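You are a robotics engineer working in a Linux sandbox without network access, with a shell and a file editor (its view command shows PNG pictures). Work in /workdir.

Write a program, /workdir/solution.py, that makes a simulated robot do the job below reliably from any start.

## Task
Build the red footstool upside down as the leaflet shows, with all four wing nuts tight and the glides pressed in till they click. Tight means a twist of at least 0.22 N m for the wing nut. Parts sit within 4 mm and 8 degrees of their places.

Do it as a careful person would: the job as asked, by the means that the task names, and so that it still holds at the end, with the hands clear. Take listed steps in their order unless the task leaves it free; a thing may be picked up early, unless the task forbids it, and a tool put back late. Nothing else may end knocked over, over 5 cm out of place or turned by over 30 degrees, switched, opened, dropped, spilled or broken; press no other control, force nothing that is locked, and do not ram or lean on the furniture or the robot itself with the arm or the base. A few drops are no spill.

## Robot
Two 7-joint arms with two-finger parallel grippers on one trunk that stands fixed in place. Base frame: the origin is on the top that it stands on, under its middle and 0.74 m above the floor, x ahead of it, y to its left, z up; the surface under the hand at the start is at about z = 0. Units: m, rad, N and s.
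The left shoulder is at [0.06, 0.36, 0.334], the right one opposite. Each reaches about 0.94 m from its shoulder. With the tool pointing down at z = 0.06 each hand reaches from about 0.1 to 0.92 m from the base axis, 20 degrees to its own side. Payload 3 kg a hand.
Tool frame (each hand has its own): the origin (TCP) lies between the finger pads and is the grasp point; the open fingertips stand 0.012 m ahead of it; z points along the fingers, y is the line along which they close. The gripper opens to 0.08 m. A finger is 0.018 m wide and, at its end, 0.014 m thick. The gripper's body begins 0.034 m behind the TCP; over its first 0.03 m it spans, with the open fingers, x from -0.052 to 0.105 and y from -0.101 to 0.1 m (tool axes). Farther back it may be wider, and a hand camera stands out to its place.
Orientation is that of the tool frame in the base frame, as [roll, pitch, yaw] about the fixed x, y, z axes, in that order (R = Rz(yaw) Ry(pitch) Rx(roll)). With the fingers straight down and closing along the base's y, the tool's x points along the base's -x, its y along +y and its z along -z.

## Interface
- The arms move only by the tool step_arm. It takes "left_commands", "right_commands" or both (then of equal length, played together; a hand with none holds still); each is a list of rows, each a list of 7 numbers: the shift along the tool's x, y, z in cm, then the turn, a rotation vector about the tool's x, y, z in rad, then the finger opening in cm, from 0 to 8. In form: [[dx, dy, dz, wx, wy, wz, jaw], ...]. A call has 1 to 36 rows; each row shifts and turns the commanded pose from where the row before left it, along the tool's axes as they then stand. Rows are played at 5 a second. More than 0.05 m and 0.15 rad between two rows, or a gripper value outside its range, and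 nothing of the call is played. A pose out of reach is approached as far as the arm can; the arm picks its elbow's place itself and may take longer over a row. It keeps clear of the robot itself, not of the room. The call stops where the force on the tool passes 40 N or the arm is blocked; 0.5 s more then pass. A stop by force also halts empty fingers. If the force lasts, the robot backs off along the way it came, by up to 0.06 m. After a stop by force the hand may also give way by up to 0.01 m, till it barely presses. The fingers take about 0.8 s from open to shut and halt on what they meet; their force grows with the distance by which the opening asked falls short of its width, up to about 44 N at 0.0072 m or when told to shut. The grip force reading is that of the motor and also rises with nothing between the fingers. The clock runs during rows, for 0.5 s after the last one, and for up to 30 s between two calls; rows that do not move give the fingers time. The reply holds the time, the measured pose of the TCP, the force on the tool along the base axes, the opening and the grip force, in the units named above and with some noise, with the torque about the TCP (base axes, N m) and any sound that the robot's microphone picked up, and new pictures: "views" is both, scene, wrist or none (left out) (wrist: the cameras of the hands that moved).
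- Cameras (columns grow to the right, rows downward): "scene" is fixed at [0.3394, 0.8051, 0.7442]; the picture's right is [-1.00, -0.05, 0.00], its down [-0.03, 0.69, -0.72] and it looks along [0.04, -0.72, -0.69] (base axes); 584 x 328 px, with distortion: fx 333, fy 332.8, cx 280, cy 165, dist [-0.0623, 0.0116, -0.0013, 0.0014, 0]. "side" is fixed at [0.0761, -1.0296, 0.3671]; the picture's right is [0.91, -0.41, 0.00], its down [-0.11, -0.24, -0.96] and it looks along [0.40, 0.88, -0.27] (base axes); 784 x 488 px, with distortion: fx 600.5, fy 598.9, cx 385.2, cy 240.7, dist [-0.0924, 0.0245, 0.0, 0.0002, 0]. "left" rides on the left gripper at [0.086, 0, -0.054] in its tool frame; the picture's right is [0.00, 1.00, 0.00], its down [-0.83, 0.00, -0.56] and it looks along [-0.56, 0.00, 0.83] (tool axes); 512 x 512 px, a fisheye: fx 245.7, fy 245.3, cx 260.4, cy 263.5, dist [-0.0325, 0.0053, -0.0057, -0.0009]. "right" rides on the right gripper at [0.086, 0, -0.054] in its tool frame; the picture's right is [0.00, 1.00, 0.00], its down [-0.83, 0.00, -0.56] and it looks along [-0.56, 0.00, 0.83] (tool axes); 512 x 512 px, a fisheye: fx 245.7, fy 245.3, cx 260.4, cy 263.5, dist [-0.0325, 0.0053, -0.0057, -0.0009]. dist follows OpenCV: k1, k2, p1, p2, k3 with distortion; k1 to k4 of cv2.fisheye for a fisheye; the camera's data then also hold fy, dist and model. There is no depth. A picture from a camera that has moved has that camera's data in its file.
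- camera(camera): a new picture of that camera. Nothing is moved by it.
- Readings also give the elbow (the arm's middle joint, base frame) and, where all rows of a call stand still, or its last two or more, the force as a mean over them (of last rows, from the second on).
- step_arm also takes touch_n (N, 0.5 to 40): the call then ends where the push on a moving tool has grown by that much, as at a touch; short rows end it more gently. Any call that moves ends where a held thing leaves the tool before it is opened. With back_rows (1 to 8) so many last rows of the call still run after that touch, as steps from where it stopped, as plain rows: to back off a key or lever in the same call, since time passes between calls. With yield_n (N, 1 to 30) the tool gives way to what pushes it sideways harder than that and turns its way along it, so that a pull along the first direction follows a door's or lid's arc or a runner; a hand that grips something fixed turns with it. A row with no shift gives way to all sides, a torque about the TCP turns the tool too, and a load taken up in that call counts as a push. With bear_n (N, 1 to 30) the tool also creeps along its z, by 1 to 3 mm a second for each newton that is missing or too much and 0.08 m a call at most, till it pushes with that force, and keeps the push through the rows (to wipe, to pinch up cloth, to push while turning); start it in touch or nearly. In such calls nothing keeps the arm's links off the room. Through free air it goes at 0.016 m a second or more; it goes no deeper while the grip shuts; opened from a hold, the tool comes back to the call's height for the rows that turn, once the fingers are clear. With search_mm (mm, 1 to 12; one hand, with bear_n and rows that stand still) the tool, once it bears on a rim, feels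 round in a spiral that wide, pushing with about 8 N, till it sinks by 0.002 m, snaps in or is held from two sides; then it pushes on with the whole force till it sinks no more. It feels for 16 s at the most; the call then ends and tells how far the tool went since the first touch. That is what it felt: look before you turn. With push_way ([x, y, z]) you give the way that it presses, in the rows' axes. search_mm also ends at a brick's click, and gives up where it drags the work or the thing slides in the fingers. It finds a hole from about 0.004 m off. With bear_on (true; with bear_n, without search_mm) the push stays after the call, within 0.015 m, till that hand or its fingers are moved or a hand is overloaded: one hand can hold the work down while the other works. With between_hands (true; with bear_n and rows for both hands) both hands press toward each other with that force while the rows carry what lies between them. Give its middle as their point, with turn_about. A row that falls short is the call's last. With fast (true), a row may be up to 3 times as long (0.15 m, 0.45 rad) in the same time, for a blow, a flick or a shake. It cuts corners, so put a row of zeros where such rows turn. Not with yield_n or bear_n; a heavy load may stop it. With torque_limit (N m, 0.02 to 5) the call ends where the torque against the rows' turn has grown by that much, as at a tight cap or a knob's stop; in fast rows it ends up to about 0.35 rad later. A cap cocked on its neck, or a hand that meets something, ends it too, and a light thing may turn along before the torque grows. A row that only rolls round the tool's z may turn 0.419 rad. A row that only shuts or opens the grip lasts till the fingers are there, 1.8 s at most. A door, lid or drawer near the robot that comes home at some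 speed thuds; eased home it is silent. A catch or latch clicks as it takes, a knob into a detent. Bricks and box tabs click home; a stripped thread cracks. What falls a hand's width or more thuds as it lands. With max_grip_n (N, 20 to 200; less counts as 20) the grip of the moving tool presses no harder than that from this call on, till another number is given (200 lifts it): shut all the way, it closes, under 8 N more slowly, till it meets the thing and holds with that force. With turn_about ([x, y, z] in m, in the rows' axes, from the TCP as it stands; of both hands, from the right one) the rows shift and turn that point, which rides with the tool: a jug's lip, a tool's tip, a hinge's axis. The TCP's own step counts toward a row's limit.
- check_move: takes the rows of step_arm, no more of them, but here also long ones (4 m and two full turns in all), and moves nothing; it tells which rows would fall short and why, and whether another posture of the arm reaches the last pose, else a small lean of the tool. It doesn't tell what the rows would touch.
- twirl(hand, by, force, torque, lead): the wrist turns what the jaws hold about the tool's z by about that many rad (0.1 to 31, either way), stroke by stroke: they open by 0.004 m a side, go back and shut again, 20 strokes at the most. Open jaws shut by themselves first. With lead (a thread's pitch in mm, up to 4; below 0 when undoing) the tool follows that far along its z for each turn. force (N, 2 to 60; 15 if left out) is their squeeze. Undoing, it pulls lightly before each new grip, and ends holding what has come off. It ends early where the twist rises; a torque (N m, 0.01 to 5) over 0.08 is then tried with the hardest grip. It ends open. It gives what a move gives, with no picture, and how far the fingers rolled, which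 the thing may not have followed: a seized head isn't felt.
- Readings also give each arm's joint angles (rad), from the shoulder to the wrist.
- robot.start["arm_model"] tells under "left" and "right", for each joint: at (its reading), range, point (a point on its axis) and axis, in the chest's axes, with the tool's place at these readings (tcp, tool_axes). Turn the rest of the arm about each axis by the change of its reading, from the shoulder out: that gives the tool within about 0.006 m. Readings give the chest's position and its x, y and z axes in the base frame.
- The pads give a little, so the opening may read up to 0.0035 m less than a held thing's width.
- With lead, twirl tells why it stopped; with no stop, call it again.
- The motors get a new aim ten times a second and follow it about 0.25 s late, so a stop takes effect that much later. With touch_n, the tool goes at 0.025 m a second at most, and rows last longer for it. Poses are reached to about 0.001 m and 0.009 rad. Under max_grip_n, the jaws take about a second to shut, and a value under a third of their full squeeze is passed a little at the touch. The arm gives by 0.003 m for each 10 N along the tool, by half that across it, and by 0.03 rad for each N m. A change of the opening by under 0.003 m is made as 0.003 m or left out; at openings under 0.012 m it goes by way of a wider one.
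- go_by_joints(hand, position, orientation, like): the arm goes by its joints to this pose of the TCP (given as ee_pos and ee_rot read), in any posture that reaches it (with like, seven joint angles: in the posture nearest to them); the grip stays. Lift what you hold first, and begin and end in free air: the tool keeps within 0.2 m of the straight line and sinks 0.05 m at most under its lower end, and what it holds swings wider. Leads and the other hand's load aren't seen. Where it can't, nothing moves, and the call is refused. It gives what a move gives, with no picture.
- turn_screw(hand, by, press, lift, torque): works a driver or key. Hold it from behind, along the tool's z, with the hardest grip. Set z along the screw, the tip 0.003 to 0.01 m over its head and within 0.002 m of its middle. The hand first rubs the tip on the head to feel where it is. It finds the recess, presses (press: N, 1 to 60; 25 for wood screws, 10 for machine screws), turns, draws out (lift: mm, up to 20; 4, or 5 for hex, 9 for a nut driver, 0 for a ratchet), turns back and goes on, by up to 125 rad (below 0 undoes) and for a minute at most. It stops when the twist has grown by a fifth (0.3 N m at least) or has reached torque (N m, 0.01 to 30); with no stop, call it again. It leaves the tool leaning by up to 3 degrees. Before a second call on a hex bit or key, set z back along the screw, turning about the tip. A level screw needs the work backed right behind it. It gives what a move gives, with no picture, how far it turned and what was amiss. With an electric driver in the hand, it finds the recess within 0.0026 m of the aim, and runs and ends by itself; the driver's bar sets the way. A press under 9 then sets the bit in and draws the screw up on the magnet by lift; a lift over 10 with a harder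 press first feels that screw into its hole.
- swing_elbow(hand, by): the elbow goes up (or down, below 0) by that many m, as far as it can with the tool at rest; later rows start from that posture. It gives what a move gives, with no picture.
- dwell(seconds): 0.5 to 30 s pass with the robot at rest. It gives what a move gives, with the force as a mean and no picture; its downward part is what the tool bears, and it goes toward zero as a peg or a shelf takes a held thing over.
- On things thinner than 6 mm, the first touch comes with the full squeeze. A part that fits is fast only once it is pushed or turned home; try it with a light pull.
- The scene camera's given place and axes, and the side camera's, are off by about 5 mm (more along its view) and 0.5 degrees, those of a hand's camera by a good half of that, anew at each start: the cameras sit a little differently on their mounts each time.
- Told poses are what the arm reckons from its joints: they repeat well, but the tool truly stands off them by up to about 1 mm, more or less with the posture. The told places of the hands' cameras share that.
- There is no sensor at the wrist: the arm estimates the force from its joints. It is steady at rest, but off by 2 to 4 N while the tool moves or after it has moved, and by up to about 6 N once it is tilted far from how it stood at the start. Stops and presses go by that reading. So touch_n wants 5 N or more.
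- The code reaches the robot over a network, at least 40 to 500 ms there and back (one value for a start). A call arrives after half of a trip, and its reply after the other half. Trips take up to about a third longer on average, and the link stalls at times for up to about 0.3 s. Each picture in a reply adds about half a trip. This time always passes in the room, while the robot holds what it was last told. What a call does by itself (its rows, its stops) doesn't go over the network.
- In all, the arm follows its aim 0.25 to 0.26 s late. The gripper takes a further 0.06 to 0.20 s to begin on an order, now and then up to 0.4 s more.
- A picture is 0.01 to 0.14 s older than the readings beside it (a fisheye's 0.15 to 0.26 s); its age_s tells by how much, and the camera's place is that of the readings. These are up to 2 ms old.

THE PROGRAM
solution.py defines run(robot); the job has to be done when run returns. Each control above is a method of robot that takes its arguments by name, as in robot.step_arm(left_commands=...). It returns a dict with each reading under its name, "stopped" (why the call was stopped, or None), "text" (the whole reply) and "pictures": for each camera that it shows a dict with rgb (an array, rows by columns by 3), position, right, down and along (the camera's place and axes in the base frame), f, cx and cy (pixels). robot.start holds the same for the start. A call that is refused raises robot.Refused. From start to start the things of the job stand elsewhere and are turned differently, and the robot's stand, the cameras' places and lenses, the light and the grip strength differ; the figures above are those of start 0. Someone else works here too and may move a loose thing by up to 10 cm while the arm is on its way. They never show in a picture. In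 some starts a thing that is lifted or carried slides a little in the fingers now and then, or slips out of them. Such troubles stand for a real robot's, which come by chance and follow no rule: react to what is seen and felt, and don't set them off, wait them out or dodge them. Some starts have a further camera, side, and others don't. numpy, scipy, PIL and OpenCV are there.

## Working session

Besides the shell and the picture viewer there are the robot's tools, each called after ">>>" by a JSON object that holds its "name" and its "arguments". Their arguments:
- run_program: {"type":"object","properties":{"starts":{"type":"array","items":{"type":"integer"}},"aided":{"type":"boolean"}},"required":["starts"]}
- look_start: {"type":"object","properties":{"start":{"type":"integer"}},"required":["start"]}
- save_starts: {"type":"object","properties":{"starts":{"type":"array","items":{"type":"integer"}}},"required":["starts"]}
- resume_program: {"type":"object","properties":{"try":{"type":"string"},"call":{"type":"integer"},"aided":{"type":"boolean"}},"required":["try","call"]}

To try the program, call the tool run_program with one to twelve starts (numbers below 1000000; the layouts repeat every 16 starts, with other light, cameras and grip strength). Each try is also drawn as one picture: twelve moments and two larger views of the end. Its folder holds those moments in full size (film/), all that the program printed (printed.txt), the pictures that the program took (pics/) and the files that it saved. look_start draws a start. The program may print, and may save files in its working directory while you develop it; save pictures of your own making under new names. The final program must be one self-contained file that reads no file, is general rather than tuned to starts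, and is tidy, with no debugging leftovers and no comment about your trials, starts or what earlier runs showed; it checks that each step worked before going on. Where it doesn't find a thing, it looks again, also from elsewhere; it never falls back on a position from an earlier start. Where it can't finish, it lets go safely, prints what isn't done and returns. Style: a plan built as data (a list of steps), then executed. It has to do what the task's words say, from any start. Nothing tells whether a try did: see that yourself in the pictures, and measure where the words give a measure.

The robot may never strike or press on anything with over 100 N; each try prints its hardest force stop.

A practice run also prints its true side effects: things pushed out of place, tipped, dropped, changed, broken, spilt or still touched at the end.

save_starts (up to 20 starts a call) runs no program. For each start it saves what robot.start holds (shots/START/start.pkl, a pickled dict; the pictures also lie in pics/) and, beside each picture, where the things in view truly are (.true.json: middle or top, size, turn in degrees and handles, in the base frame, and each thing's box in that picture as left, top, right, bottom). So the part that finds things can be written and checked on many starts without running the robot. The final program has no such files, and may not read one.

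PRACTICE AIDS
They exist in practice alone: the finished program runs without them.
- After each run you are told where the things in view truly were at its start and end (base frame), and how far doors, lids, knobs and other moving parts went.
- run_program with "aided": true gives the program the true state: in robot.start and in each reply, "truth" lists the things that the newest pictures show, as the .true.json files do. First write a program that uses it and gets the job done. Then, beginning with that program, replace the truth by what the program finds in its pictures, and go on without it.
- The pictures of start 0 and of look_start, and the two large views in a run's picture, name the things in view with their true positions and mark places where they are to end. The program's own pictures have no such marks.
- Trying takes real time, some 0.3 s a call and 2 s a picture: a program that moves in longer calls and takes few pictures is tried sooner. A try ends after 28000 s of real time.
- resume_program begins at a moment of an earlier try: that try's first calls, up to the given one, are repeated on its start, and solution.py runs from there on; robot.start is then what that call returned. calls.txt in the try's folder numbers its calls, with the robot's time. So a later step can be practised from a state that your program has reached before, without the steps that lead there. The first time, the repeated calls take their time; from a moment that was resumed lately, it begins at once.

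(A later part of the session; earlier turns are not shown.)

```bash
cd /workdir && cat src/70_shop.py src/75_seats.py src/80_job.py
```

```text
# ---------------------------------------------------------------- the workplace: what is known of it, and looking at it

STAND = Shape('stand', None, [rod(116, (0, 62), at(-20)), box((-70, 64), 72, (50, 125)),
                              box(56, 56, (0, 900), at(-22, 0, 110) @ turned(Y, -0.25))], step=0.008)
UNSEEN = Shape('unseen', None, [box((-100, 860), 1700, (230, 232)), box((600, 860), 1100, (300, 302))], step=0.02)
NEXT_TABLE = Shape('next table', None, [box((-50, 800), 340, (60, 62)), box((540, 800), 270, (0, 280))], step=0.015)
SURVEY = [((0.60, 0.36, 0.36), 30, 25), ((0.45, 0.10, 0.34), -80, 20), ((0.22, 0.05, 0.36), -80, 34),
          ((0.44, 0.12, 0.34), 80, 10), ((0.35, 0.54, 0.34), 80, 30)]  # the left hand's place, yaw and pitch
LOOKOUTS = [np.array([x, y, 0]) for x in (0.14, 0.36, 0.56) for y in (-0.55, -0.28, 0, 0.28, 0.55)]
PARKED = np.array([-1.4, -0.3, 0, 1.7, 0, 1.6, -0.5])
PARTS = [LEG, LONG_RAIL, LONG_CLEAT, SHORT_CLEAT, NOTCHED_RAIL, NUT, GLIDE]
SEEN = 0.5  # the score from which a thing counts as found


class Workplace:
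    """The two arms and the things on the table."""

    def __init__(self, robot):
        self.arms, self.rng = [Arm(robot, hand) for hand in HANDS], np.random.default_rng(0)
        self.active, self.bodies, self.built = self.arms[0], [], {}
        self.fixed = [Body(STAND, np.eye(4)), Body(UNSEEN, np.eye(4))]
        self.ends, self.hints = (-0.72, 0.72), []

    @property
    def top(self):
        return next(b for b in self.bodies if b.shape is TOP)

    @property
    def things(self):
        return self.bodies + self.fixed[:1]

    def loose(self, shape):
        return [b for b in self.bodies if b.shape is shape and b not in self.built.values()]

    def lacks(self, shape):
        return sum(b.shape is shape for b in self.bodies) < STOCK[shape]

    def lose(self, body):
        self.bodies.remove(body)
        self.hints.append(Body(body.shape, body.T, 1.0))

    def other(self, arm):
        return self.arms[1 - self.arms.index(arm)]

    def room(self, arm):
        """What the arm has to keep clear of while the other one is parked."""
        other = copy.copy(self.other(arm))
        other.q = PARKED
        return Room(arm, other, [b for b in self.bodies if b is not arm.held] + self.fixed)

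    def follow_path(self, arm, q):
        for _ in range(6):
            room = Room(arm, self.other(arm), [b for b in self.bodies if b is not arm.held] + self.fixed)
            path = room.path(arm.q, q, arm.solids, self.rng) if np.abs(arm.q - q).max() > 0.01 else []
            if path is None:
                break
            if all(arm.swing(station) for station in path):
                return
        arm.barred.append(q)
        raise Trouble(f'the {arm.hand} arm finds no free path')

    def travel(self, arm, q):
        """Brings the arm to a posture, once the other one is parked."""
        if np.abs(self.other(arm).q - PARKED).max() > 0.3:
            self.follow_path(self.other(arm), PARKED)
        self.active = arm
        self.follow_path(arm, q)

    def look(self, arm):
        reply = arm.play([arm.aim] * 2, views='wrist')
        balls = [np.column_stack([a.chain.balls(a.chain.frames(a.q)), BALL_RADIUS])[:-3 if a is arm else None] for a in self.arms]
        balls += [BASE_BALLS + (*a.chain.shoulder[:2], 0, 0) for a in self.arms]
        balls.append(np.column_stack([apply(self.other(arm).T, HAND_BALLS[:, :3]), HAND_BALLS[:, 3]]))
        if arm.hand not in reply['pictures']:
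            raise Trouble(f'the {arm.hand} camera gave no picture')
        return View(reply['pictures'][arm.hand], arm.lens, arm.T, arm.width, np.concatenate(balls))

    def look_from(self, arm, q):
        self.travel(arm, q)
        return self.look(arm)

    def look_around(self, place, high=0.24):
        """Up to three views of a place from different sides, by the hand that suits it best."""
        choices = []
        for arm in [self.active] if self.active.held else self.arms:
            room, solids, stops = self.room(arm), arm.solids, []
            for yaw, (lean, rise) in itertools.product(ROUND, ((0.4, 0), (0.6, 0.08))):
                T = hand_down((*place[:2], high + rise), yaw * DEG) @ pose((lean * (high + rise + 0.054) - 0.086, 0, 0))
                cost, q = room.posture(T, 0, solids, arm.q) if room.around_tool(T, solids) > 0.02 else (np.inf, None)
                stops += [(cost + 4 * rise + 0.25 * np.abs(q - arm.q).max(), apply(T, (0.086, 0, 0)), q)] if cost < 3 else []
            chosen = [min(stops, key=lambda stop: stop[0])] if stops else []
            while chosen and len(chosen) < 3:
                chosen.append(min(stops, key=lambda s: s[0] - 20 * min(0.6 * high, *(norm(s[1] - c[1]) for c in chosen))))
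            if chosen:
                spread = min(norm(a[1] - b[1]) for a, b in itertools.combinations(chosen, 2))
                choices.append((sum(c[0] for c in chosen) - 30 * min(spread, 0.6 * high) + (arm is not self.active), arm, chosen))
        if not choices:
            raise Trouble('no hand reaches a place to look from')
        _, arm, chosen = min(choices, key=lambda choice: choice[0])
        order = min(itertools.permutations(q for _, _, q in chosen), key=lambda qs: np.abs(np.diff([arm.q, *qs], axis=0)).max(1).sum())
        return [self.look_from(arm, q) for q in order]

    def search(self, shapes, views, region, least=SEEN):
        self.hints += discover(shapes, views, self.bodies, self.fixed[:1], region, self.rng, least)
        self.hints = [hint for hint in self.hints if self.lacks(hint.shape)]

    def refit(self, body, views, *leeways):
        """Fits a known body anew, with a later leeway only where that matches clearly better; gives the fitted copy."""
        others = [b for b in self.things if b is not body]
        trials = [fit(Body(body.shape, body.T), views, others, free) for free in leeways]
        return max(enumerate(trials), key=lambda trial: trial[1].score - 0.08 * trial[0])[1]

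    def shift_top(self, T):
        for body in self.built.values():
            body.T = T @ inv(self.top.T) @ body.T
        self.top.T = T

    def see_top(self, views):
        """Fits the top anew, and moves what is built on it along; tells whether it was seen."""
        self.shift_top(pose((*self.top.T[:2, 3], 0), Z * yaw_of(self.top.T)))
        seen = self.refit(self.top, views, leeway((1.5, 1.5, 0.7), (0.2, 0.2, 0.4)), leeway((6, 6, 0.7), (0.2, 0.2, 2)))
        if seen.score > 0.4:
            self.shift_top(seen.T)
        return seen.score > 0.4

    def find_top(self, views):
        """Looks for the top anywhere on the table."""
        found = []
        discover([TOP], views, found, self.fixed[:1], ((0, -0.6, 0.05), (0.8, 0.6, 0.085)), self.rng, 0.2)
        if not found:
            raise Trouble('the top is not to be seen')
        return found[0]

    def review(self, place, high=0.24):
        """Looks around a place, checks the things that should be there, and searches it for those that are missing."""
        views = self.look_around(place, high)
        if norm(place[:2] - self.top.T[:2, 3]) < 0.25 and not self.see_top(views):
            T = self.find_top(views).T
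            self.shift_top(T @ turned(Z, np.pi * (T[:3, 0] @ self.top.T[:3, 0] < 0)))
            self.see_top(views)
        for body in [b for shape in PARTS + [PLATE, BAR] for b in self.loose(shape) if b is not self.active.held]:
            others = [b for b in self.things if b is not body]
            if norm(body.middle[:2] - place[:2]) < 0.2 and sum(v.shows(body.middle[None], others)[0] for v in views) > 1:
                seen = self.refit(body, views, ON_TABLE if on_table(body) else ANYHOW)
                body.T = seen.T
                if seen.score < SEEN - 0.1:
                    self.lose(body)
        self.hints = [hint for hint in self.hints if norm(hint.middle[:2] - place[:2]) > 0.06]
        self.search([PLATE, BAR] + PARTS, views, ((*(place[:2] - 0.3), 0), (*(place[:2] + 0.3), 0.26)))
        return views

    def find(self, shape, effort):
        """Looks for what is lacking of a shape at so many places at the most, the likeliest first."""
        last = max((h for h in self.hints if h.shape is shape), key=lambda h: h.score, default=self.top).middle
        places = sorted(LOOKOUTS, key=lambda place: norm(place - last))
        for k in range(effort):
            hint = max((h for h in self.hints if h.shape is shape and h.score > 0.3), key=lambda h: h.score, default=None)
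            if not self.lacks(shape):
                return
            if hint and k % 3 < 2:
                self.hints.remove(hint)
                self.review(hint.middle, 0.24 if k == 0 else 0.16)
            else:
                places.append(places.pop(0))
                self.review(places[-1])

    def survey(self):
        """Finds the things on the table, and how the cameras sit on the hands."""
        views = []
        for arm, side in zip(self.arms, (1, -1)):
            for (x, y, z), yaw, pitch in SURVEY:
                T = hand_down((x, y * side, z), yaw * side * DEG, pitch * DEG)
                views.append(self.look_from(arm, self.room(arm).posture(T, 0, arm.solids, arm.q)[1]))
            balance(views[-len(SURVEY):])
        self.ends = table_ends(views)
        region = (-0.07, self.ends[0], 0), (0.8, self.ends[1], 0.2)
        self.bodies = [self.find_top(views)]
        calibrate(self.bodies, views, self.things, (6, 5, 4, 3, 2.5, 2, 1.5))
        self.search([LEAFLET], views, ((0.4, self.ends[0], 0), (WALL, self.ends[1], 0.22)), 0.3)
        self.search([PLATE, LEG, LONG_RAIL, BAR, LONG_CLEAT, SHORT_CLEAT, NOTCHED_RAIL], views, region)
        calibrate([b for b in self.bodies if on_table(b) and b.shape is not LEAFLET], views, self.things, (2.5, 2, 1.5, 1.3))
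        self.search([NUT, GLIDE], views, region)
        self.fixed[1:] = [Body(NEXT_TABLE, pose((0, y + 0.22 * np.sign(y), 0))) for y in self.ends]
        return views


# ---------------------------------------------------------------- where the parts go

@dataclass(eq=False)
class Seat:
    """A place in the stool: the part that it takes, and its pose on the top or on the part in the base seat."""
    shape: Shape
    T: np.ndarray
    high: float            # the part is lowered from this far above it,
    entry: float           # meets the stool at this height,
    drops: tuple = (0.0,)  # and is let go at one of these
    turns: tuple = (0, 180)
    base: object = None


def seat_pose(x, y, z, yaw=0):
    return at(x, y, z) @ turned(Z, yaw * DEG)


LEG_FOOT, RAIL_FOOT, CLEAT_FOOT, CLEAT_RISE, CAUGHT = 55.0, 68.0, 104.0, 12.0, 4.0
ANY_TURN = tuple(range(0, 360, 12))
LEG_SEATS = [Seat(LEG, seat_pose(i * SOCKET_X, j * SOCKET_Y, LEG_FOOT, yaw), 0.04, 0.013, turns=(0,))
             for i, j, yaw in ((-1, -1, 0), (1, -1, 90), (1, 1, 180), (-1, 1, 270))]
LONG_RAIL_SEATS = [Seat(LONG_RAIL, seat_pose(0, s * SOCKET_Y, RAIL_FOOT), 0.18, 0.05, (0.0, 0.025)) for s in (-1, 1)]
NOTCHED_RAIL_SEATS = [Seat(NOTCHED_RAIL, seat_pose(s * SOCKET_X, 0, RAIL_FOOT, 90), 0.18, 0.05, (0.025, 0.032)) for s in (-1, 1)]
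LONG_CLEAT_SEATS = [Seat(LONG_CLEAT, seat_pose(0, 0, CLEAT_FOOT), 0.14, 0.022)]
SHORT_CLEAT_SEATS = [Seat(SHORT_CLEAT, seat_pose(0, 0, CLEAT_FOOT + CLEAT_RISE, 90), 0.13, 0.022)]
NUT_SEATS = [Seat(NUT, seat_pose(x, y, z - CAUGHT), 0.125, CAUGHT * MM, turns=ANY_TURN) for x, y, z in STUDS]
GLIDE_SEATS = [Seat(GLIDE, at(z=LEG_TOP - STEM_TOP), 0.035, STEM_TOP * MM, (0.004,), ANY_TURN, leg) for leg in LEG_SEATS]


# ---------------------------------------------------------------- taking parts and setting them in

HOPS = np.concatenate([np.zeros((2, 3)), ring(6)[[0, 3, 1, 4, 2, 5]] * 0.0013, ring(4) * 0.0025])
STANDS = {shape: [UPRIGHT] + [resting(shape, Y, angle) for angle in angles] for shape, angles in (
    (LEG, ()), (LONG_RAIL, (90, -90)), (NOTCHED_RAIL, (90, -90)), (LONG_CLEAT, ()), (SHORT_CLEAT, ()), (NUT, ()), (GLIDE, (50, 90)))}


class Builder(Workplace):
    """Moves parts from the table into the stool."""

    def __init__(self, robot):
        super().__init__(robot)
        self.mishaps, self.clicked, self.upset = [], set(), False

    def target(self, seat):
        return (self.built[seat.base] if seat.base else self.top).T @ seat.T

    def sits(self, body, seat):
        T = inv(self.target(seat)) @ twins(body)[0]
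        return any(np.less(gap(T, turned(Z, a * DEG)), (0.004, 0.2)).all() for a in seat.turns)

    def spots(self, shape):
        """Sites where a part may be set down to be taken anew: on free stretches of the table, a nut also on a leg."""
        xs, ys = np.arange(0.16, 0.62, 0.02), np.arange(self.ends[0] + 0.14, self.ends[1] - 0.14, 0.02)
        places = np.stack(np.meshgrid(xs, ys, [0]), -1).reshape(-1, 3)
        clouds = [apply(b.T, b.shape.cloud) for b in self.things if b is not self.active.held]
        tree = cKDTree(np.concatenate(clouds + [ring(60) * 0.13 + arm.chain.shoulder for arm in self.arms])[:, :2])
        near_base = np.min([norm((places - arm.chain.shoulder)[:, :2]) for arm in self.arms], 0) < 0.2
        worth, sites = tree.query(places[:, :2])[0].clip(max=0.15) - 0.08 * np.abs(places[:, 1]) - near_base, []
        for _ in range(5):
            place = places[worth.argmax()]
            worth[norm(places - place) < 0.15] = -2
            for rest, yaw in itertools.product(STANDS[shape], ROUND):
                T = pose(place, Z * yaw * DEG) @ pose(apply(rest, shape.middle) * (-1, -1, 0)) @ rest
                if tree.query(apply(T, shape.cloud[::9])[:, :2])[0].min() > 0.015:
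                    sites += [Site(T, drop=drop, cost=drop / 0.012 + 0.6 * (rest is not UPRIGHT))
                              for drop in ((0, 0.006, 0.012, 0.018) if shape is GLIDE else (0, 0.003))]
        if shape is NUT:
            sites += [Site(self.built[seat].T @ seat_pose(0, 0, LEG_TOP, yaw), cost=0.4) for seat in LEG_SEATS for yaw in ROUND]
        return sites

    def planner(self, bodies):
        return Planner({arm: self.room(arm) for arm in self.arms}, self.active, bodies, self.mishaps)

    def choose(self, seats):
        """The next move towards one of the seats; parts that lie awkwardly go first, while there is most room."""
        shape = seats[0].shape
        goals = [Site(self.target(seat) @ turned(Z, a * DEG), seat.high, drop, 10 * drop, seat=seat)
                 for seat in seats for a in seat.turns for drop in seat.drops]
        bodies = [self.active.held] if self.active.held else self.loose(shape)
        awkward = [b for b in bodies if twins(b)[0][2, 2] < 0.9]
        for group in awkward, [b for b in bodies if b not in awkward]:
            move = group and self.planner(group).best(goals, lambda: self.spots(shape))
            if move:
                return move
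        raise Trouble(f"no {shape.name} {'can be brought to its place' if bodies else 'is to be seen'}")

    def see(self, body, views):
        """Fits a loose part anew, which has to be about where it was."""
        free = ON_TABLE if on_table(body) else leeway(1.5, 1.5)
        seen = self.refit(body, views, free, 3 * free)
        if seen.score < 0.3:
            self.lose(body)
            raise Trouble(f'the {body.shape.name} is not where it was')
        if body.shape is LEG:
            turn_to_slots(seen, views, [b for b in self.things if b is not body], bias=0.5)
        body.T, body.score = seen.T, seen.score

    def see_held(self, arm, view):
        """Measures how the part sits in the fingers, where it may have slid."""
        seen = self.refit(arm.held, [view], leeway((1.5, 0.4, 1), (0.7, 1.5, 1.5), arm.T), leeway((5, 0.4, 5), (0.7, 7, 1.5), arm.T))
        if seen.score > 0.15:
            arm.held.T, arm.in_hand = seen.T, inv(arm.T) @ seen.T

    def take(self, move):
        """Takes a part and lifts it; tells False, with nothing done, where it stands too far from where it was thought to."""
        arm, grasp, site = move.arm, move.grasp, move.start.site
        body, site.body.T = site.body, site.T
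        arm.fingers(grasp.width + SPARE)
        self.travel(arm, move.start.posture)
        for high in (0.03, 0):
            self.see(body, [self.look(arm)])
            if np.greater(gap(body.T @ grasp.T, site.T @ grasp.T), (0.006, 0.15)).any():
                arm.rise()
                return False
            arm.feel(raised(body.T @ grasp.T, high))
        arm.fingers(0)
        if arm.empty or abs(arm.width + 0.001 - grasp.width) > 0.004:
            raise Trouble(f'the fingers missed the {body.shape.name}')
        arm.held, arm.in_hand = body, inv(grasp.T)
        arm.rise()
        self.see_held(arm, self.look(arm))
        return True

    def leave(self, arm, T):
        """Lets go of the held part, withdraws, and looks whether it stays in this pose."""
        body = arm.held
        arm.let_go()
        body.T = T
        arm.rise()
        return body, self.look(arm)

    def set_down(self, move):
        arm, site = move.arm, move.goal.site
        self.travel(arm, move.goal.posture)
        self.see_held(arm, self.look(arm))
        goal = site.T @ inv(arm.in_hand)
        arm.feel(raised(goal, site.drop + 0.008))
        arm.move(raised(goal, site.drop or -0.002), 0.006, touch_n=6)
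        body, view = self.leave(arm, site.T)
        self.see(body, [view])

    def put_aside(self):
        body = self.active.held
        move = self.planner([body]).best(self.spots(body.shape), list)
        if not move:
            raise Trouble(f'there is no room to set the {body.shape.name} down')
        self.set_down(move)

    def see_base(self, seat, view):
        """Fits anew what a seat belongs to."""
        seen = self.see_top([view])
        if seat.base:
            leg = self.refit(self.built[seat.base], [view], leeway((1.5, 1.5, 0.7), (0.7, 0.7, 1)))
            self.built[seat.base].T, seen = leg.T, leg.score > 0.4
        if not seen:
            raise Trouble('the stool is not where it was')

    def push_in(self, arm, goal, seat, drop):
        """Lowers the held part into its seat by feel; tells whether it went in."""
        for force in (8, 20):
            arm.move(raised(goal, drop or -0.002 - force / 3000), 0.008, touch_n=force)
            high = arm.T[2, 3] - goal[2, 3]
            if seat.shape is NUT:
                arm.move(raised(arm.aim, 0.007), 0.005, touch_n=7)
                return arm.T[2, 3] - goal[2, 3] - high < 0.003 and abs(high) < 0.006
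            if high < drop + 0.003 or high > seat.entry - 0.003:
                break
        return high < drop + 0.003

    def insert(self, move):
        """Brings the held part into a seat, unless what is seen above it calls for another plan."""
        arm, site, seat = move.arm, move.goal.site, move.goal.site.seat
        turn = inv(self.target(seat)) @ site.T

        def sight():
            view = self.look(arm)
            self.see_held(arm, view)
            self.see_base(seat, view)
            return self.target(seat) @ turn @ inv(arm.in_hand)

        self.travel(arm, move.goal.posture)
        goal = sight()
        if np.greater(gap(goal, site.T @ move.grasp.T), (0.005, 0.08)).any():
            return
        arm.reach(raised(goal, move.goal.high + site.drop))
        arm.feel(raised(goal, seat.entry + 0.008))
        for hop in HOPS:
            goal, clicks = pose(hop) @ sight(), arm.clicks
            arm.feel(raised(goal, seat.entry + 0.004))
            if self.push_in(arm, goal, seat, site.drop):
                self.clicked |= {seat} if arm.clicks > clicks else set()
                body, view = self.leave(arm, self.target(seat) @ turn)
                self.see_base(seat, view)
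                body.T = self.target(seat) @ turn
                return self.see(body, [view])
            arm.reach(raised(goal, seat.entry + 0.008), 0.03)
        arm.rise()
        self.mishaps.append(site.T @ move.grasp.T)
        self.put_aside()
        raise Trouble(f'the {seat.shape.name} does not go in')

    def set_in(self, seats):
        """Fills one of the seats, and gives that seat once its part has been seen in it."""
        shape = seats[0].shape
        for attempt in range(10):
            if not self.active.held:
                for body, seat in itertools.product(self.loose(shape), seats):
                    if self.sits(body, seat):
                        self.built[seat] = body
                        return seat
                if self.lacks(shape) and not (attempt and self.loose(shape)):
                    self.find(shape, 3 if self.loose(shape) else 8)
                    continue
            move = self.choose(seats)
            if move.arm.held or self.take(move):
                (self.insert if move.goal.site.seat else self.set_down)(move)
        raise Trouble(f'the {shape.name} does not get to its place')

    def lay_out(self, shapes):
        """Finds the top and the parts, and makes sure of the side on which each leg has its slots."""
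        views = self.survey()
        for shape in PARTS:
            self.find(shape, 2)
        for leg in self.loose(LEG):
            if turn_to_slots(leg, views, self.things) < 0.6:
                turn_to_slots(leg, views + self.look_around(leg.middle), self.things)
        return shapes[0]

    def recover(self):
        """After trouble: frees the hand, withdraws it, and looks what has become of the things around it."""
        arm, self.upset = self.active, False
        place = arm.T[:3, 3]
        if arm.held and arm.empty:
            self.lose(arm.held)
            arm.held = None
        elif arm.width > arm.opening + 0.002 and not arm.held:
            arm.let_go()
        if arm.ceiling > place[2] + 0.01:
            self.mishaps.append(arm.aim)
        arm.rise()
        if self.bodies:
            self.review(place)

    def stand_back(self, postures):
        """Sets down what a hand still holds, and parks both arms."""
        if self.active.held:
            self.put_aside()
        self.travel(self.active, postures[0])
        return postures[0]
```

```bash
cd /workdir && cat src/85_nuts.py src/90_plan.py dev/harness.py dev/t_plan.py dev/t1.py
```

```text
# ---------------------------------------------------------------- work with an empty hand: the wing nuts and the glides

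TIGHT = 0.42       # N m as the arm reckons it, well above what is asked for
WRIST_GIVE = 0.03  # rad for each N m


class Chore(NamedTuple):
    cost: float
    opening: float
    poses: list


def orbit(centre, yaw, pitch):
    """Twelve tool poses that take the shut fingertips clockwise round an upright axis, while the hand sways above them."""
    level, out = hand_down(centre, yaw), []
    for way in apply(turned(Z, 15 * DEG), ring(12)):
        aside = np.sign(way) * (0.009, 0.014, 0) + 0.0098 * way
        out.append(level @ pose(aside, np.cross(Z, aside) / 0.16) @ turned(Y, pitch) @ pose(-0.012 * Z))
    return out


def cranks(foot):
    return [Chore(abs(pitch) / 30, 0, orbit(foot + Z * (0.011 + abs(pitch) * 1e-4), yaw * DEG, pitch * DEG))
            for yaw in range(0, 360, 6) for pitch in (0, 10, 20, -15)]


def strokes(foot, wings):
    """Turns of the hand that drive the wings. Jaws that stand well ahead of them do so as they shut, or hold their tips."""
    out = []
    for ahead, pitch, half, sweep in itertools.product(range(0, 91, 6), (0, 10, 20, -10), (0, 180), (0, 12, 24, 36, 48)):
        yaws = wings + (half - ahead - np.arange(0, sweep + 1, 12)) * DEG
        poses = [hand_down(foot + Z * (0.018 + abs(pitch) * 1e-4), yaw, pitch * DEG) for yaw in yaws]
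        gain = sweep + (ahead - 27 if ahead < 55 else 0)
        out += [Chore(abs(pitch) / 60 + 0.4 * (ahead > 45) + max(0, 45 - gain) / 15, 0.042, poses)] * (gain > 10)
    return out


class Fitter(Builder):
    """Tightens and presses home what has been set in."""

    def prepare(self, chores, seat):
        """Picks a cheap chore that a hand has room for, and brings that hand above its first pose."""
        rooms, but, best = {arm: self.room(arm) for arm in self.arms}, [self.built[seat]], (np.inf,)
        low = [b for b in self.bodies if b.shape is not LEG]
        for chore in sorted(chores, key=lambda c: c.cost):
            if chore.cost + 0.3 > best[0]:
                break
            solids, first, room = hand_solids(chore.opening), chore.poses[0], rooms[self.active]
            if any(room.around_tool(T, solids, but) < 0.003 for T in chore.poses[::-1]):
                continue
            from_legs = min(room.around_tool(T, solids, low) for T in chore.poses)
            cost = chore.cost + 3 * max(0, 1 - from_legs / 0.012) ** 2 + room.shaft(first, seat.high, solids, but)
            for arm, room in rooms.items() if cost < best[0] else ():
                strain, q = room.posture(first, seat.high, solids, arm.q)
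                total = cost + strain + 0.4 * (arm is not self.active) + sum(np.less(gap(first, T), (0.05, 0.3)).all() for T in self.mishaps)
                if total < best[0]:
                    way, miss = arm.chain.follow(q, [raised(first, seat.high / 2)] + chore.poses)
                    if miss < 0.001 and arm.chain.slack(way).min() > 0.04 and room.around_arm(way, solids).min() > 0.002:
                        best = total, arm, chore, q
        if len(best) == 1:
            raise Trouble(f'no hand has room at the {seat.shape.name}')
        _, arm, chore, q = best
        arm.fingers(chore.opening)
        self.travel(arm, q)
        return arm, chore

    def foot(self, seat):
        """Where a wing nut stands once it is tight."""
        return apply(self.target(seat), Z * (CAUGHT + CLEAT_FOOT + CLEAT_RISE - LOW_STUD) * MM)

    def see_nut(self, arm, seat):
        """Looks how far a wing nut is on its stud, and how its wings stand."""
        nut, view = self.built[seat], self.look(arm)
        self.see_base(seat, view)
        others, T = [b for b in self.things if b is not nut], self.target(seat)
        T = raised(T, np.clip(nut.T[2, 3], self.foot(seat)[2], T[2, 3]) - T[2, 3])
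        seen = max((fit(Body(NUT, T @ turned(Z, a * DEG)), [view], others, leeway((0.6, 0.6, 2), (0.5, 0.5, 8)))
                    for a in range(0, 180, 20)), key=lambda b: b.score)
        nut.T, nut.score = seen.T, seen.score
        if seen.score < 0.25:
            raise Trouble('the wing nut is not to be seen on its stud')

    def close_in(self, arm, seat, poses, foot):
        """Comes down close over poses that were planned for a nut's foot, and gives them for where that is now."""
        for _ in range(2):
            if arm.T[2, 3] > poses[0][2, 3] + 0.05:
                self.see_base(seat, self.look(arm))
                arm.reach(raised(pose(self.foot(seat) - foot) @ poses[0], arm.aim[2, 3] - poses[0][2, 3]))
        arm.feel(raised(pose(self.foot(seat) - foot) @ poses[0], 0.035))
        self.see_nut(arm, seat)
        return [pose(self.foot(seat) - foot) @ T for T in poses]

    def spin_down(self, seat):
        """Spins a wing nut down its stud with the fingertips, till it stalls twice at one place."""
        foot = self.foot(seat)
        arm, chore = self.prepare(cranks(foot), seat)
        for _ in range(8):
            poses = self.close_in(arm, seat, chore.poses, foot)
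            wings = self.built[seat].T[:3, 0]
            ways = unit(np.array([apply(T, 0.012 * Z) for T in poses]) - self.foot(seat))
            k, stalls = np.abs(ways @ wings).argmin(), 0
            arm.feel(raised(poses[k], 0.03))
            arm.feel(poses[k])
            while stalls < 2 and arm.play([poses[(k + j) % 12] for j in range(1, 37 if not stalls else 5)], touch_n=10)['stopped']:
                k, stalls = np.argmin([gap(T, arm.aim)[0] for T in poses]) - 1, stalls + 1
                arm.move(poses[k], 0.03)
            arm.reach(raised(arm.aim, 0.03), 0.05)
            if stalls == 2:
                self.see_nut(arm, seat)
                return arm.rise()
        raise Trouble('the wing nut does not come down')

    def stroke(self, seat):
        """Turns a wing nut on by its wings as far as there is room; tells whether it has become tight."""
        foot = self.foot(seat)
        arm, chore = self.prepare(strokes(foot, yaw_of(self.built[seat].T)), seat)
        poses = self.close_in(arm, seat, chore.poses, foot)
        arm.feel(poses[0])

        def twist(T):
            arm.play([T] * 3)
            return (arm.torque[2] + rotvec(arm.T @ inv(T))[2] / WRIST_GIVE) / 2

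        idle, twists = twist(poses[0]), [0]
        arm.fingers(0)
        for T in [poses[0]] * 2 + [between(A, B, s) for A, B in zip(poses, poses[1:]) for s in (1 / 3, 2 / 3, 1)]:
            twists.append(twist(T) - idle)
            if min(twists[-2:]) > TIGHT:
                break
        arm.fingers(chore.opening)
        arm.reach(raised(arm.aim, 0.035), 0.05)
        self.see_nut(arm, seat)
        arm.rise()
        return min(twists[-2:]) > TIGHT

    def tighten(self, seats):
        for _ in range(3):
            self.spin_down(seats[0])
            if any(self.stroke(seats[0]) for _ in range(4)):
                return seats[0]
        raise Trouble('the wing nut does not get tight')

    def press(self, seats):
        """Presses a glide home with the shut fingertips, unless it has clicked already."""
        seat = seats[0]
        if seat not in self.clicked:
            head = apply(self.target(seat), Z * (GLIDE_TOP * MM + 0.012))
            arm, chore = self.prepare([Chore(0, 0, [hand_down(head, yaw * DEG)]) for yaw in ROUND], seat)
            before, clicks = self.target(seat), arm.clicks
            self.see_base(seat, self.look(arm))
            goal = pose((self.target(seat) - before)[:3, 3]) @ chore.poses[0]
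            arm.feel(raised(goal, 0.008))
            arm.move(raised(goal, -0.016), 0.006, touch_n=32)
            arm.rise()
            if arm.clicks == clicks:
                raise Trouble('the glide did not click')
        return seat


# ---------------------------------------------------------------- the plan

class Step(NamedTuple):
    """Its action does the work at one of the targets that are left, checks it, and gives that target."""
    words: str
    action: object
    targets: list


PLAN = [
    Step('find the top and the parts', Fitter.lay_out, [TOP]),
    Step('set the legs into the sockets, slots inward', Fitter.set_in, LEG_SEATS),
    Step('slide the long rails into the slots', Fitter.set_in, LONG_RAIL_SEATS),
    Step('slide the notched rails into the slots, notch up', Fitter.set_in, NOTCHED_RAIL_SEATS),
    Step('lay the long cleat over its studs', Fitter.set_in, LONG_CLEAT_SEATS),
    Step('lay the short cleat over its studs', Fitter.set_in, SHORT_CLEAT_SEATS),
    Step('start the wing nuts on the studs', Fitter.set_in, NUT_SEATS),
    Step('tighten the wing nuts', Fitter.tighten, NUT_SEATS),
    Step('set the glides into the legs', Fitter.set_in, GLIDE_SEATS),
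    Step('press the glides till they click', Fitter.press, GLIDE_SEATS),
]
LAST_STEP = Step('take the hands clear', Fitter.stand_back, [PARKED])
PATIENCE = 8  # how much trouble one step may meet


def carry_out(shop, step):
    """Does a step, with a new start after each trouble; tells whether it is done."""
    left = list(step.targets)
    for _ in range(len(left) + PATIENCE):
        try:
            if shop.upset:
                shop.recover()
            done = step.action(shop, left)
            left = [target for target in left if target is not done]
        except Trouble as trouble:
            print(f'{step.words}: {trouble}')
            shop.upset = True
        if not left:
            return True
    return False


def run(robot):
    shop = Fitter(robot)
    undone = list(itertools.dropwhile(lambda step: carry_out(shop, step), PLAN))
    if not carry_out(shop, LAST_STEP):
        undone.append(LAST_STEP)
    print('Not done: ' + '; '.join(step.words for step in undone) if undone else 'The footstool is built.')


# ======== dev harness
import pickle, time, io, traceback
np.set_printoptions(precision=2, suppress=True, linewidth=200)
LOGF = open('log.txt', 'w', buffering=1)
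def SAY(*a): print(*a, file=LOGF)
def NOTE(what, body, before, axes=None):
    s = strayed(body, before); R = (before if axes is None else axes)[:3, :3]
    SAY(f'  {what} {body.shape.name} score {body.score:.2f} at', body.T[:3, 3] / MM, f'yaw {yaw_of(body.T) / DEG:.1f} tilt {np.arccos(body.T[2, 2].clip(-1, 1)) / DEG:.1f} moved', s[:3] @ R / MM, s[3:] @ R / DEG)
class Spy:
    def __init__(s, robot, calls=0): s.r, s.start, s.Refused, s.calls, s.last = robot, robot.start, robot.Refused, calls, robot.start
    def __getattr__(s, name):
        def call(**k):
            s.calls += 1
            hand = k.get('hand') or ('left' if 'left_commands' in k else 'right')
            opts = {a: (len(b) if a.endswith('commands') else b) for a, b in k.items() if a not in ('position', 'orientation', 'like', 'hand') and b != 'none'}
            try: r = getattr(s.r, name)(**k)
            except s.r.Refused as e:
                SAY(f'#{s.calls} {name} REFUSED', e, np.array(s.last[hand + '_joint angles']), np.array(k.get('like', 0))); raise
            if hand + '_ee_pos' in r:
                s.last = r
                if 'like' in k and np.abs(np.array(r[hand + '_joint angles']) - k['like'])[[1, 3, 5]].max() > 0.08: SAY('  OTHER POSTURE', np.array(r[hand + '_joint angles']), np.array(k['like']))
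                extra = [l for l in r['text'].split('\n') if l and not l.startswith(('time', 'left_', 'right_', 'chest', 'left joints allow', 'right joints allow', 'stopped'))]
                SAY(f'#{s.calls} t{r["time"]:.1f} {hand[0]} {name[:7]}', ' '.join(f'{a[:5]}={b}' for a, b in opts.items()), 'p', np.array(r[hand + '_ee_pos']) / MM, 'F', np.array(r[hand + '_contact_force']).round(1), 'M', np.array(r[hand + '_ft_torque']),
                    f'w{r[hand + "_gripper_width"] / MM:.1f} g{r[hand + "_grip_force"]}', (r['stopped'] or '').split('; the commanded')[0].replace('the force on the tool changed by as much as was asked', 'TOUCH'), ' | '.join(extra)[:400])
            return r
        return call
SHAPES = {k: v for k, v in globals().items() if isinstance(v, Shape)}
SHAPES.update({f'{k}{i}': s for k, v in list(globals().items()) if k.endswith('_SEATS') for i, s in enumerate(v)})
def save(shop, name, extra=None):
    ids = {id(v): k for k, v in SHAPES.items()}; spy = shop.arms[0].robot
    class P(pickle.Pickler):
        def persistent_id(s, o):
            if o is spy: return 'robot'
            if isinstance(o, type) and o.__module__ == Body.__module__: return 'class ' + o.__name__
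            return ids.get(id(o))
    with open(f'{name}.pkl', 'wb') as f: P(f).dump((spy.calls, shop, extra))
    SAY(f'== saved {name} at call {spy.calls}, cpu {time.process_time():.0f}')
def restore(robot, path):
    spy = Spy(robot)
    class U(pickle.Unpickler):
        def persistent_load(s, k): return spy if k == 'robot' else globals()[k[6:]] if k.startswith('class ') else SHAPES[k]
    spy.calls, shop, extra = U(open(path, 'rb')).load()
    for arm in shop.arms:
        if arm.hand + '_ee_pos' in robot.start: arm.note(robot.start)
        vars(arm).setdefault('aim', arm.T); vars(arm).setdefault('refused', [])
    return shop, extra
_look = Workplace.look
def look_and_keep(self, arm, *a, **k):
    view = _look(self, arm, *a, **k); view.call = arm.robot.calls
    tones, view.tones = view.tones, None
    keep = copy.copy(view); keep.lens = copy.deepcopy(view.lens); view.tones = tones
    pickle.dump(({k: v for k, v in vars(keep).items() if k not in ('lens', 'hand')}, keep.lens.shift, keep.lens.gains, arm.width, arm.hand, [(b.shape.name, b.T, b is arm.held, b in self.built.values()) for b in self.bodies]), open(f'v{view.call}.pkl', 'wb'))
    return view
Workplace.look = look_and_keep
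import sys; sys.path.insert(0,'/workdir/dev')
from dv import *
BYNAME={s.name:s for s in STOCK}
class FakeRobot:
    def __init__(s,n): s.start=pickle.load(open(f'/workdir/shots/{n%16}/start.pkl','rb'))
def swing(arm,q):
    arm.q=q; arm.T=arm.aim=arm.chain.frames(q)[7]; arm.swings=getattr(arm,'swings',0)+1
    if arm.held: arm.held.T=arm.T@arm.in_hand
    return True
def fingers(arm,o): arm.opening=o; arm.width=o
Arm.swing=swing; Arm.fingers=fingers
def shop_of(n):
    shop=Fitter(FakeRobot(n))
    shop.bodies=[Body(BYNAME[k],T,s) for k,T,s in pickle.load(open(f'/workdir/data/found{n}.pkl','rb'))]
    shop.fixed[1:]=[Body(NEXT_TABLE, pose((0, y + 0.22 * np.sign(y), 0))) for y in (-0.72,0.72)]
    for a in shop.arms: a.swing(PARKED)
    return shop
def describe(m):
    g=m.grasp.T; s=m.goal.site
    return f"{m.arm.hand[0]}{m.cost:.1f} x{g[0,3]*1000:.0f} z{g[2,3]*1000:.0f} p{np.degrees(np.arctan2(g[2,0],-g[2,2])):.0f}"+(f' d{s.drop*1000:.0f}' if s.drop else '')+('' if s.seat else f' SPOT tilt{np.degrees(np.arccos(s.T[2,2].clip(-1,1))):.0f} z{s.T[2,3]*1000:.0f}')
def do(shop,m):
    arm,b=m.arm,m.start.site.body; b.T=m.start.site.T
    arm.fingers(m.grasp.width+SPARE); shop.travel(arm,m.start.posture)
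    arm.fingers(m.grasp.width); arm.held,arm.in_hand=b,inv(m.grasp.T); b.T=arm.T@arm.in_hand
    try: shop.travel(arm,m.goal.posture)
    finally:
        arm.held=None; b.T=m.goal.site.T; arm.fingers(m.grasp.width+LET_GO)
        if m.goal.site.seat: shop.built[m.goal.site.seat]=b
def fill(shop,seats,force=True):
    out=[]
    for _ in range(len(seats)+4):
        free=[s for s in seats if s not in shop.built]
        if not free: break
        try:
            m=shop.choose(free); out.append(describe(m)); do(shop,m)
        except Trouble as e:
            loose=shop.loose(seats[0].shape)
            out.append(f'!!{e} {[b.T[:3,3].round(2).tolist() for b in loose]}')
            if free[0] not in shop.built:
                b=loose[0] if loose else Body(seats[0].shape,np.eye(4)); b.T=shop.target(free[0]); shop.built[free[0]]=b
                if not loose: shop.bodies.append(b)
    return out
def chore(shop,chores,seat):
    try:
        arm,c=shop.prepare(chores,seat); T=inv(shop.top.T)@c.poses[0]
        return f'{arm.hand[0]}{c.cost:.1f} y{np.degrees(np.arctan2(-T[1,1],T[0,1])):.0f} p{np.degrees(np.arcsin(T[2,0])):.0f} n{len(c.poses)}'
    except Trouble as e: return f'!!{e}'
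if __name__=='__main__':
  for n in map(int,sys.argv[1:]):
    shop=shop_of(n); print('layout',n)
    for step in PLAN[1:]:
        t=time.time()
        if step.action is Fitter.set_in: out=fill(shop,step.targets)
        elif step.action is Fitter.tighten:
            out=[]
            for s in step.targets:
                foot=shop.foot(s); out.append(chore(shop,cranks(foot),s)); shop.built[s].T[2,3]=foot[2]
                out.append(chore(shop,strokes(foot,shop.rng.uniform(0,3.14)),s))
        else: out=[chore(shop,[Chore(0,0,[hand_down(apply(shop.target(s),Z*(GLIDE_TOP*MM+0.012)),y*DEG)]) for y in ROUND],s) for s in step.targets]
        print(f'  {step.targets[0].shape.name} {time.time()-t:.0f}s:',' | '.join(out),flush=True)

def run(robot):
    try:
        shop = Builder(Spy(robot))
        shop.survey(); save(shop, 'survey')
        for name, seats in (('leg', LEG_SEATS), ('long', LONG_RAIL_SEATS), ('notched', NOTCHED_RAIL_SEATS), ('lcleat', LONG_CLEAT_SEATS), ('scleat', SHORT_CLEAT_SEATS)):
            for k in range(len(seats)):
                way = shop.choose(seats)
                shop.take(way)
                shop.place(way); save(shop, f'{name}{k}')
        arm = shop.active
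        for yaw, pitch, back, z in ((0, 0, 0.04, 0.26), (90, 10, 0.03, 0.27), (-80, 10, 0.03, 0.27), (40, 30, 0.0, 0.27), (-40, 30, 0.0, 0.27)):
            T = hand_down(shop.top.T[:3, 3] + Z * z, yaw * DEG, pitch * DEG) @ pose((-back, 0, 0))
            shop.visit(arm, T); shop.look(arm, 3)
        save(shop, 'looked')
    except Exception:
        SAY(traceback.format_exc())
```

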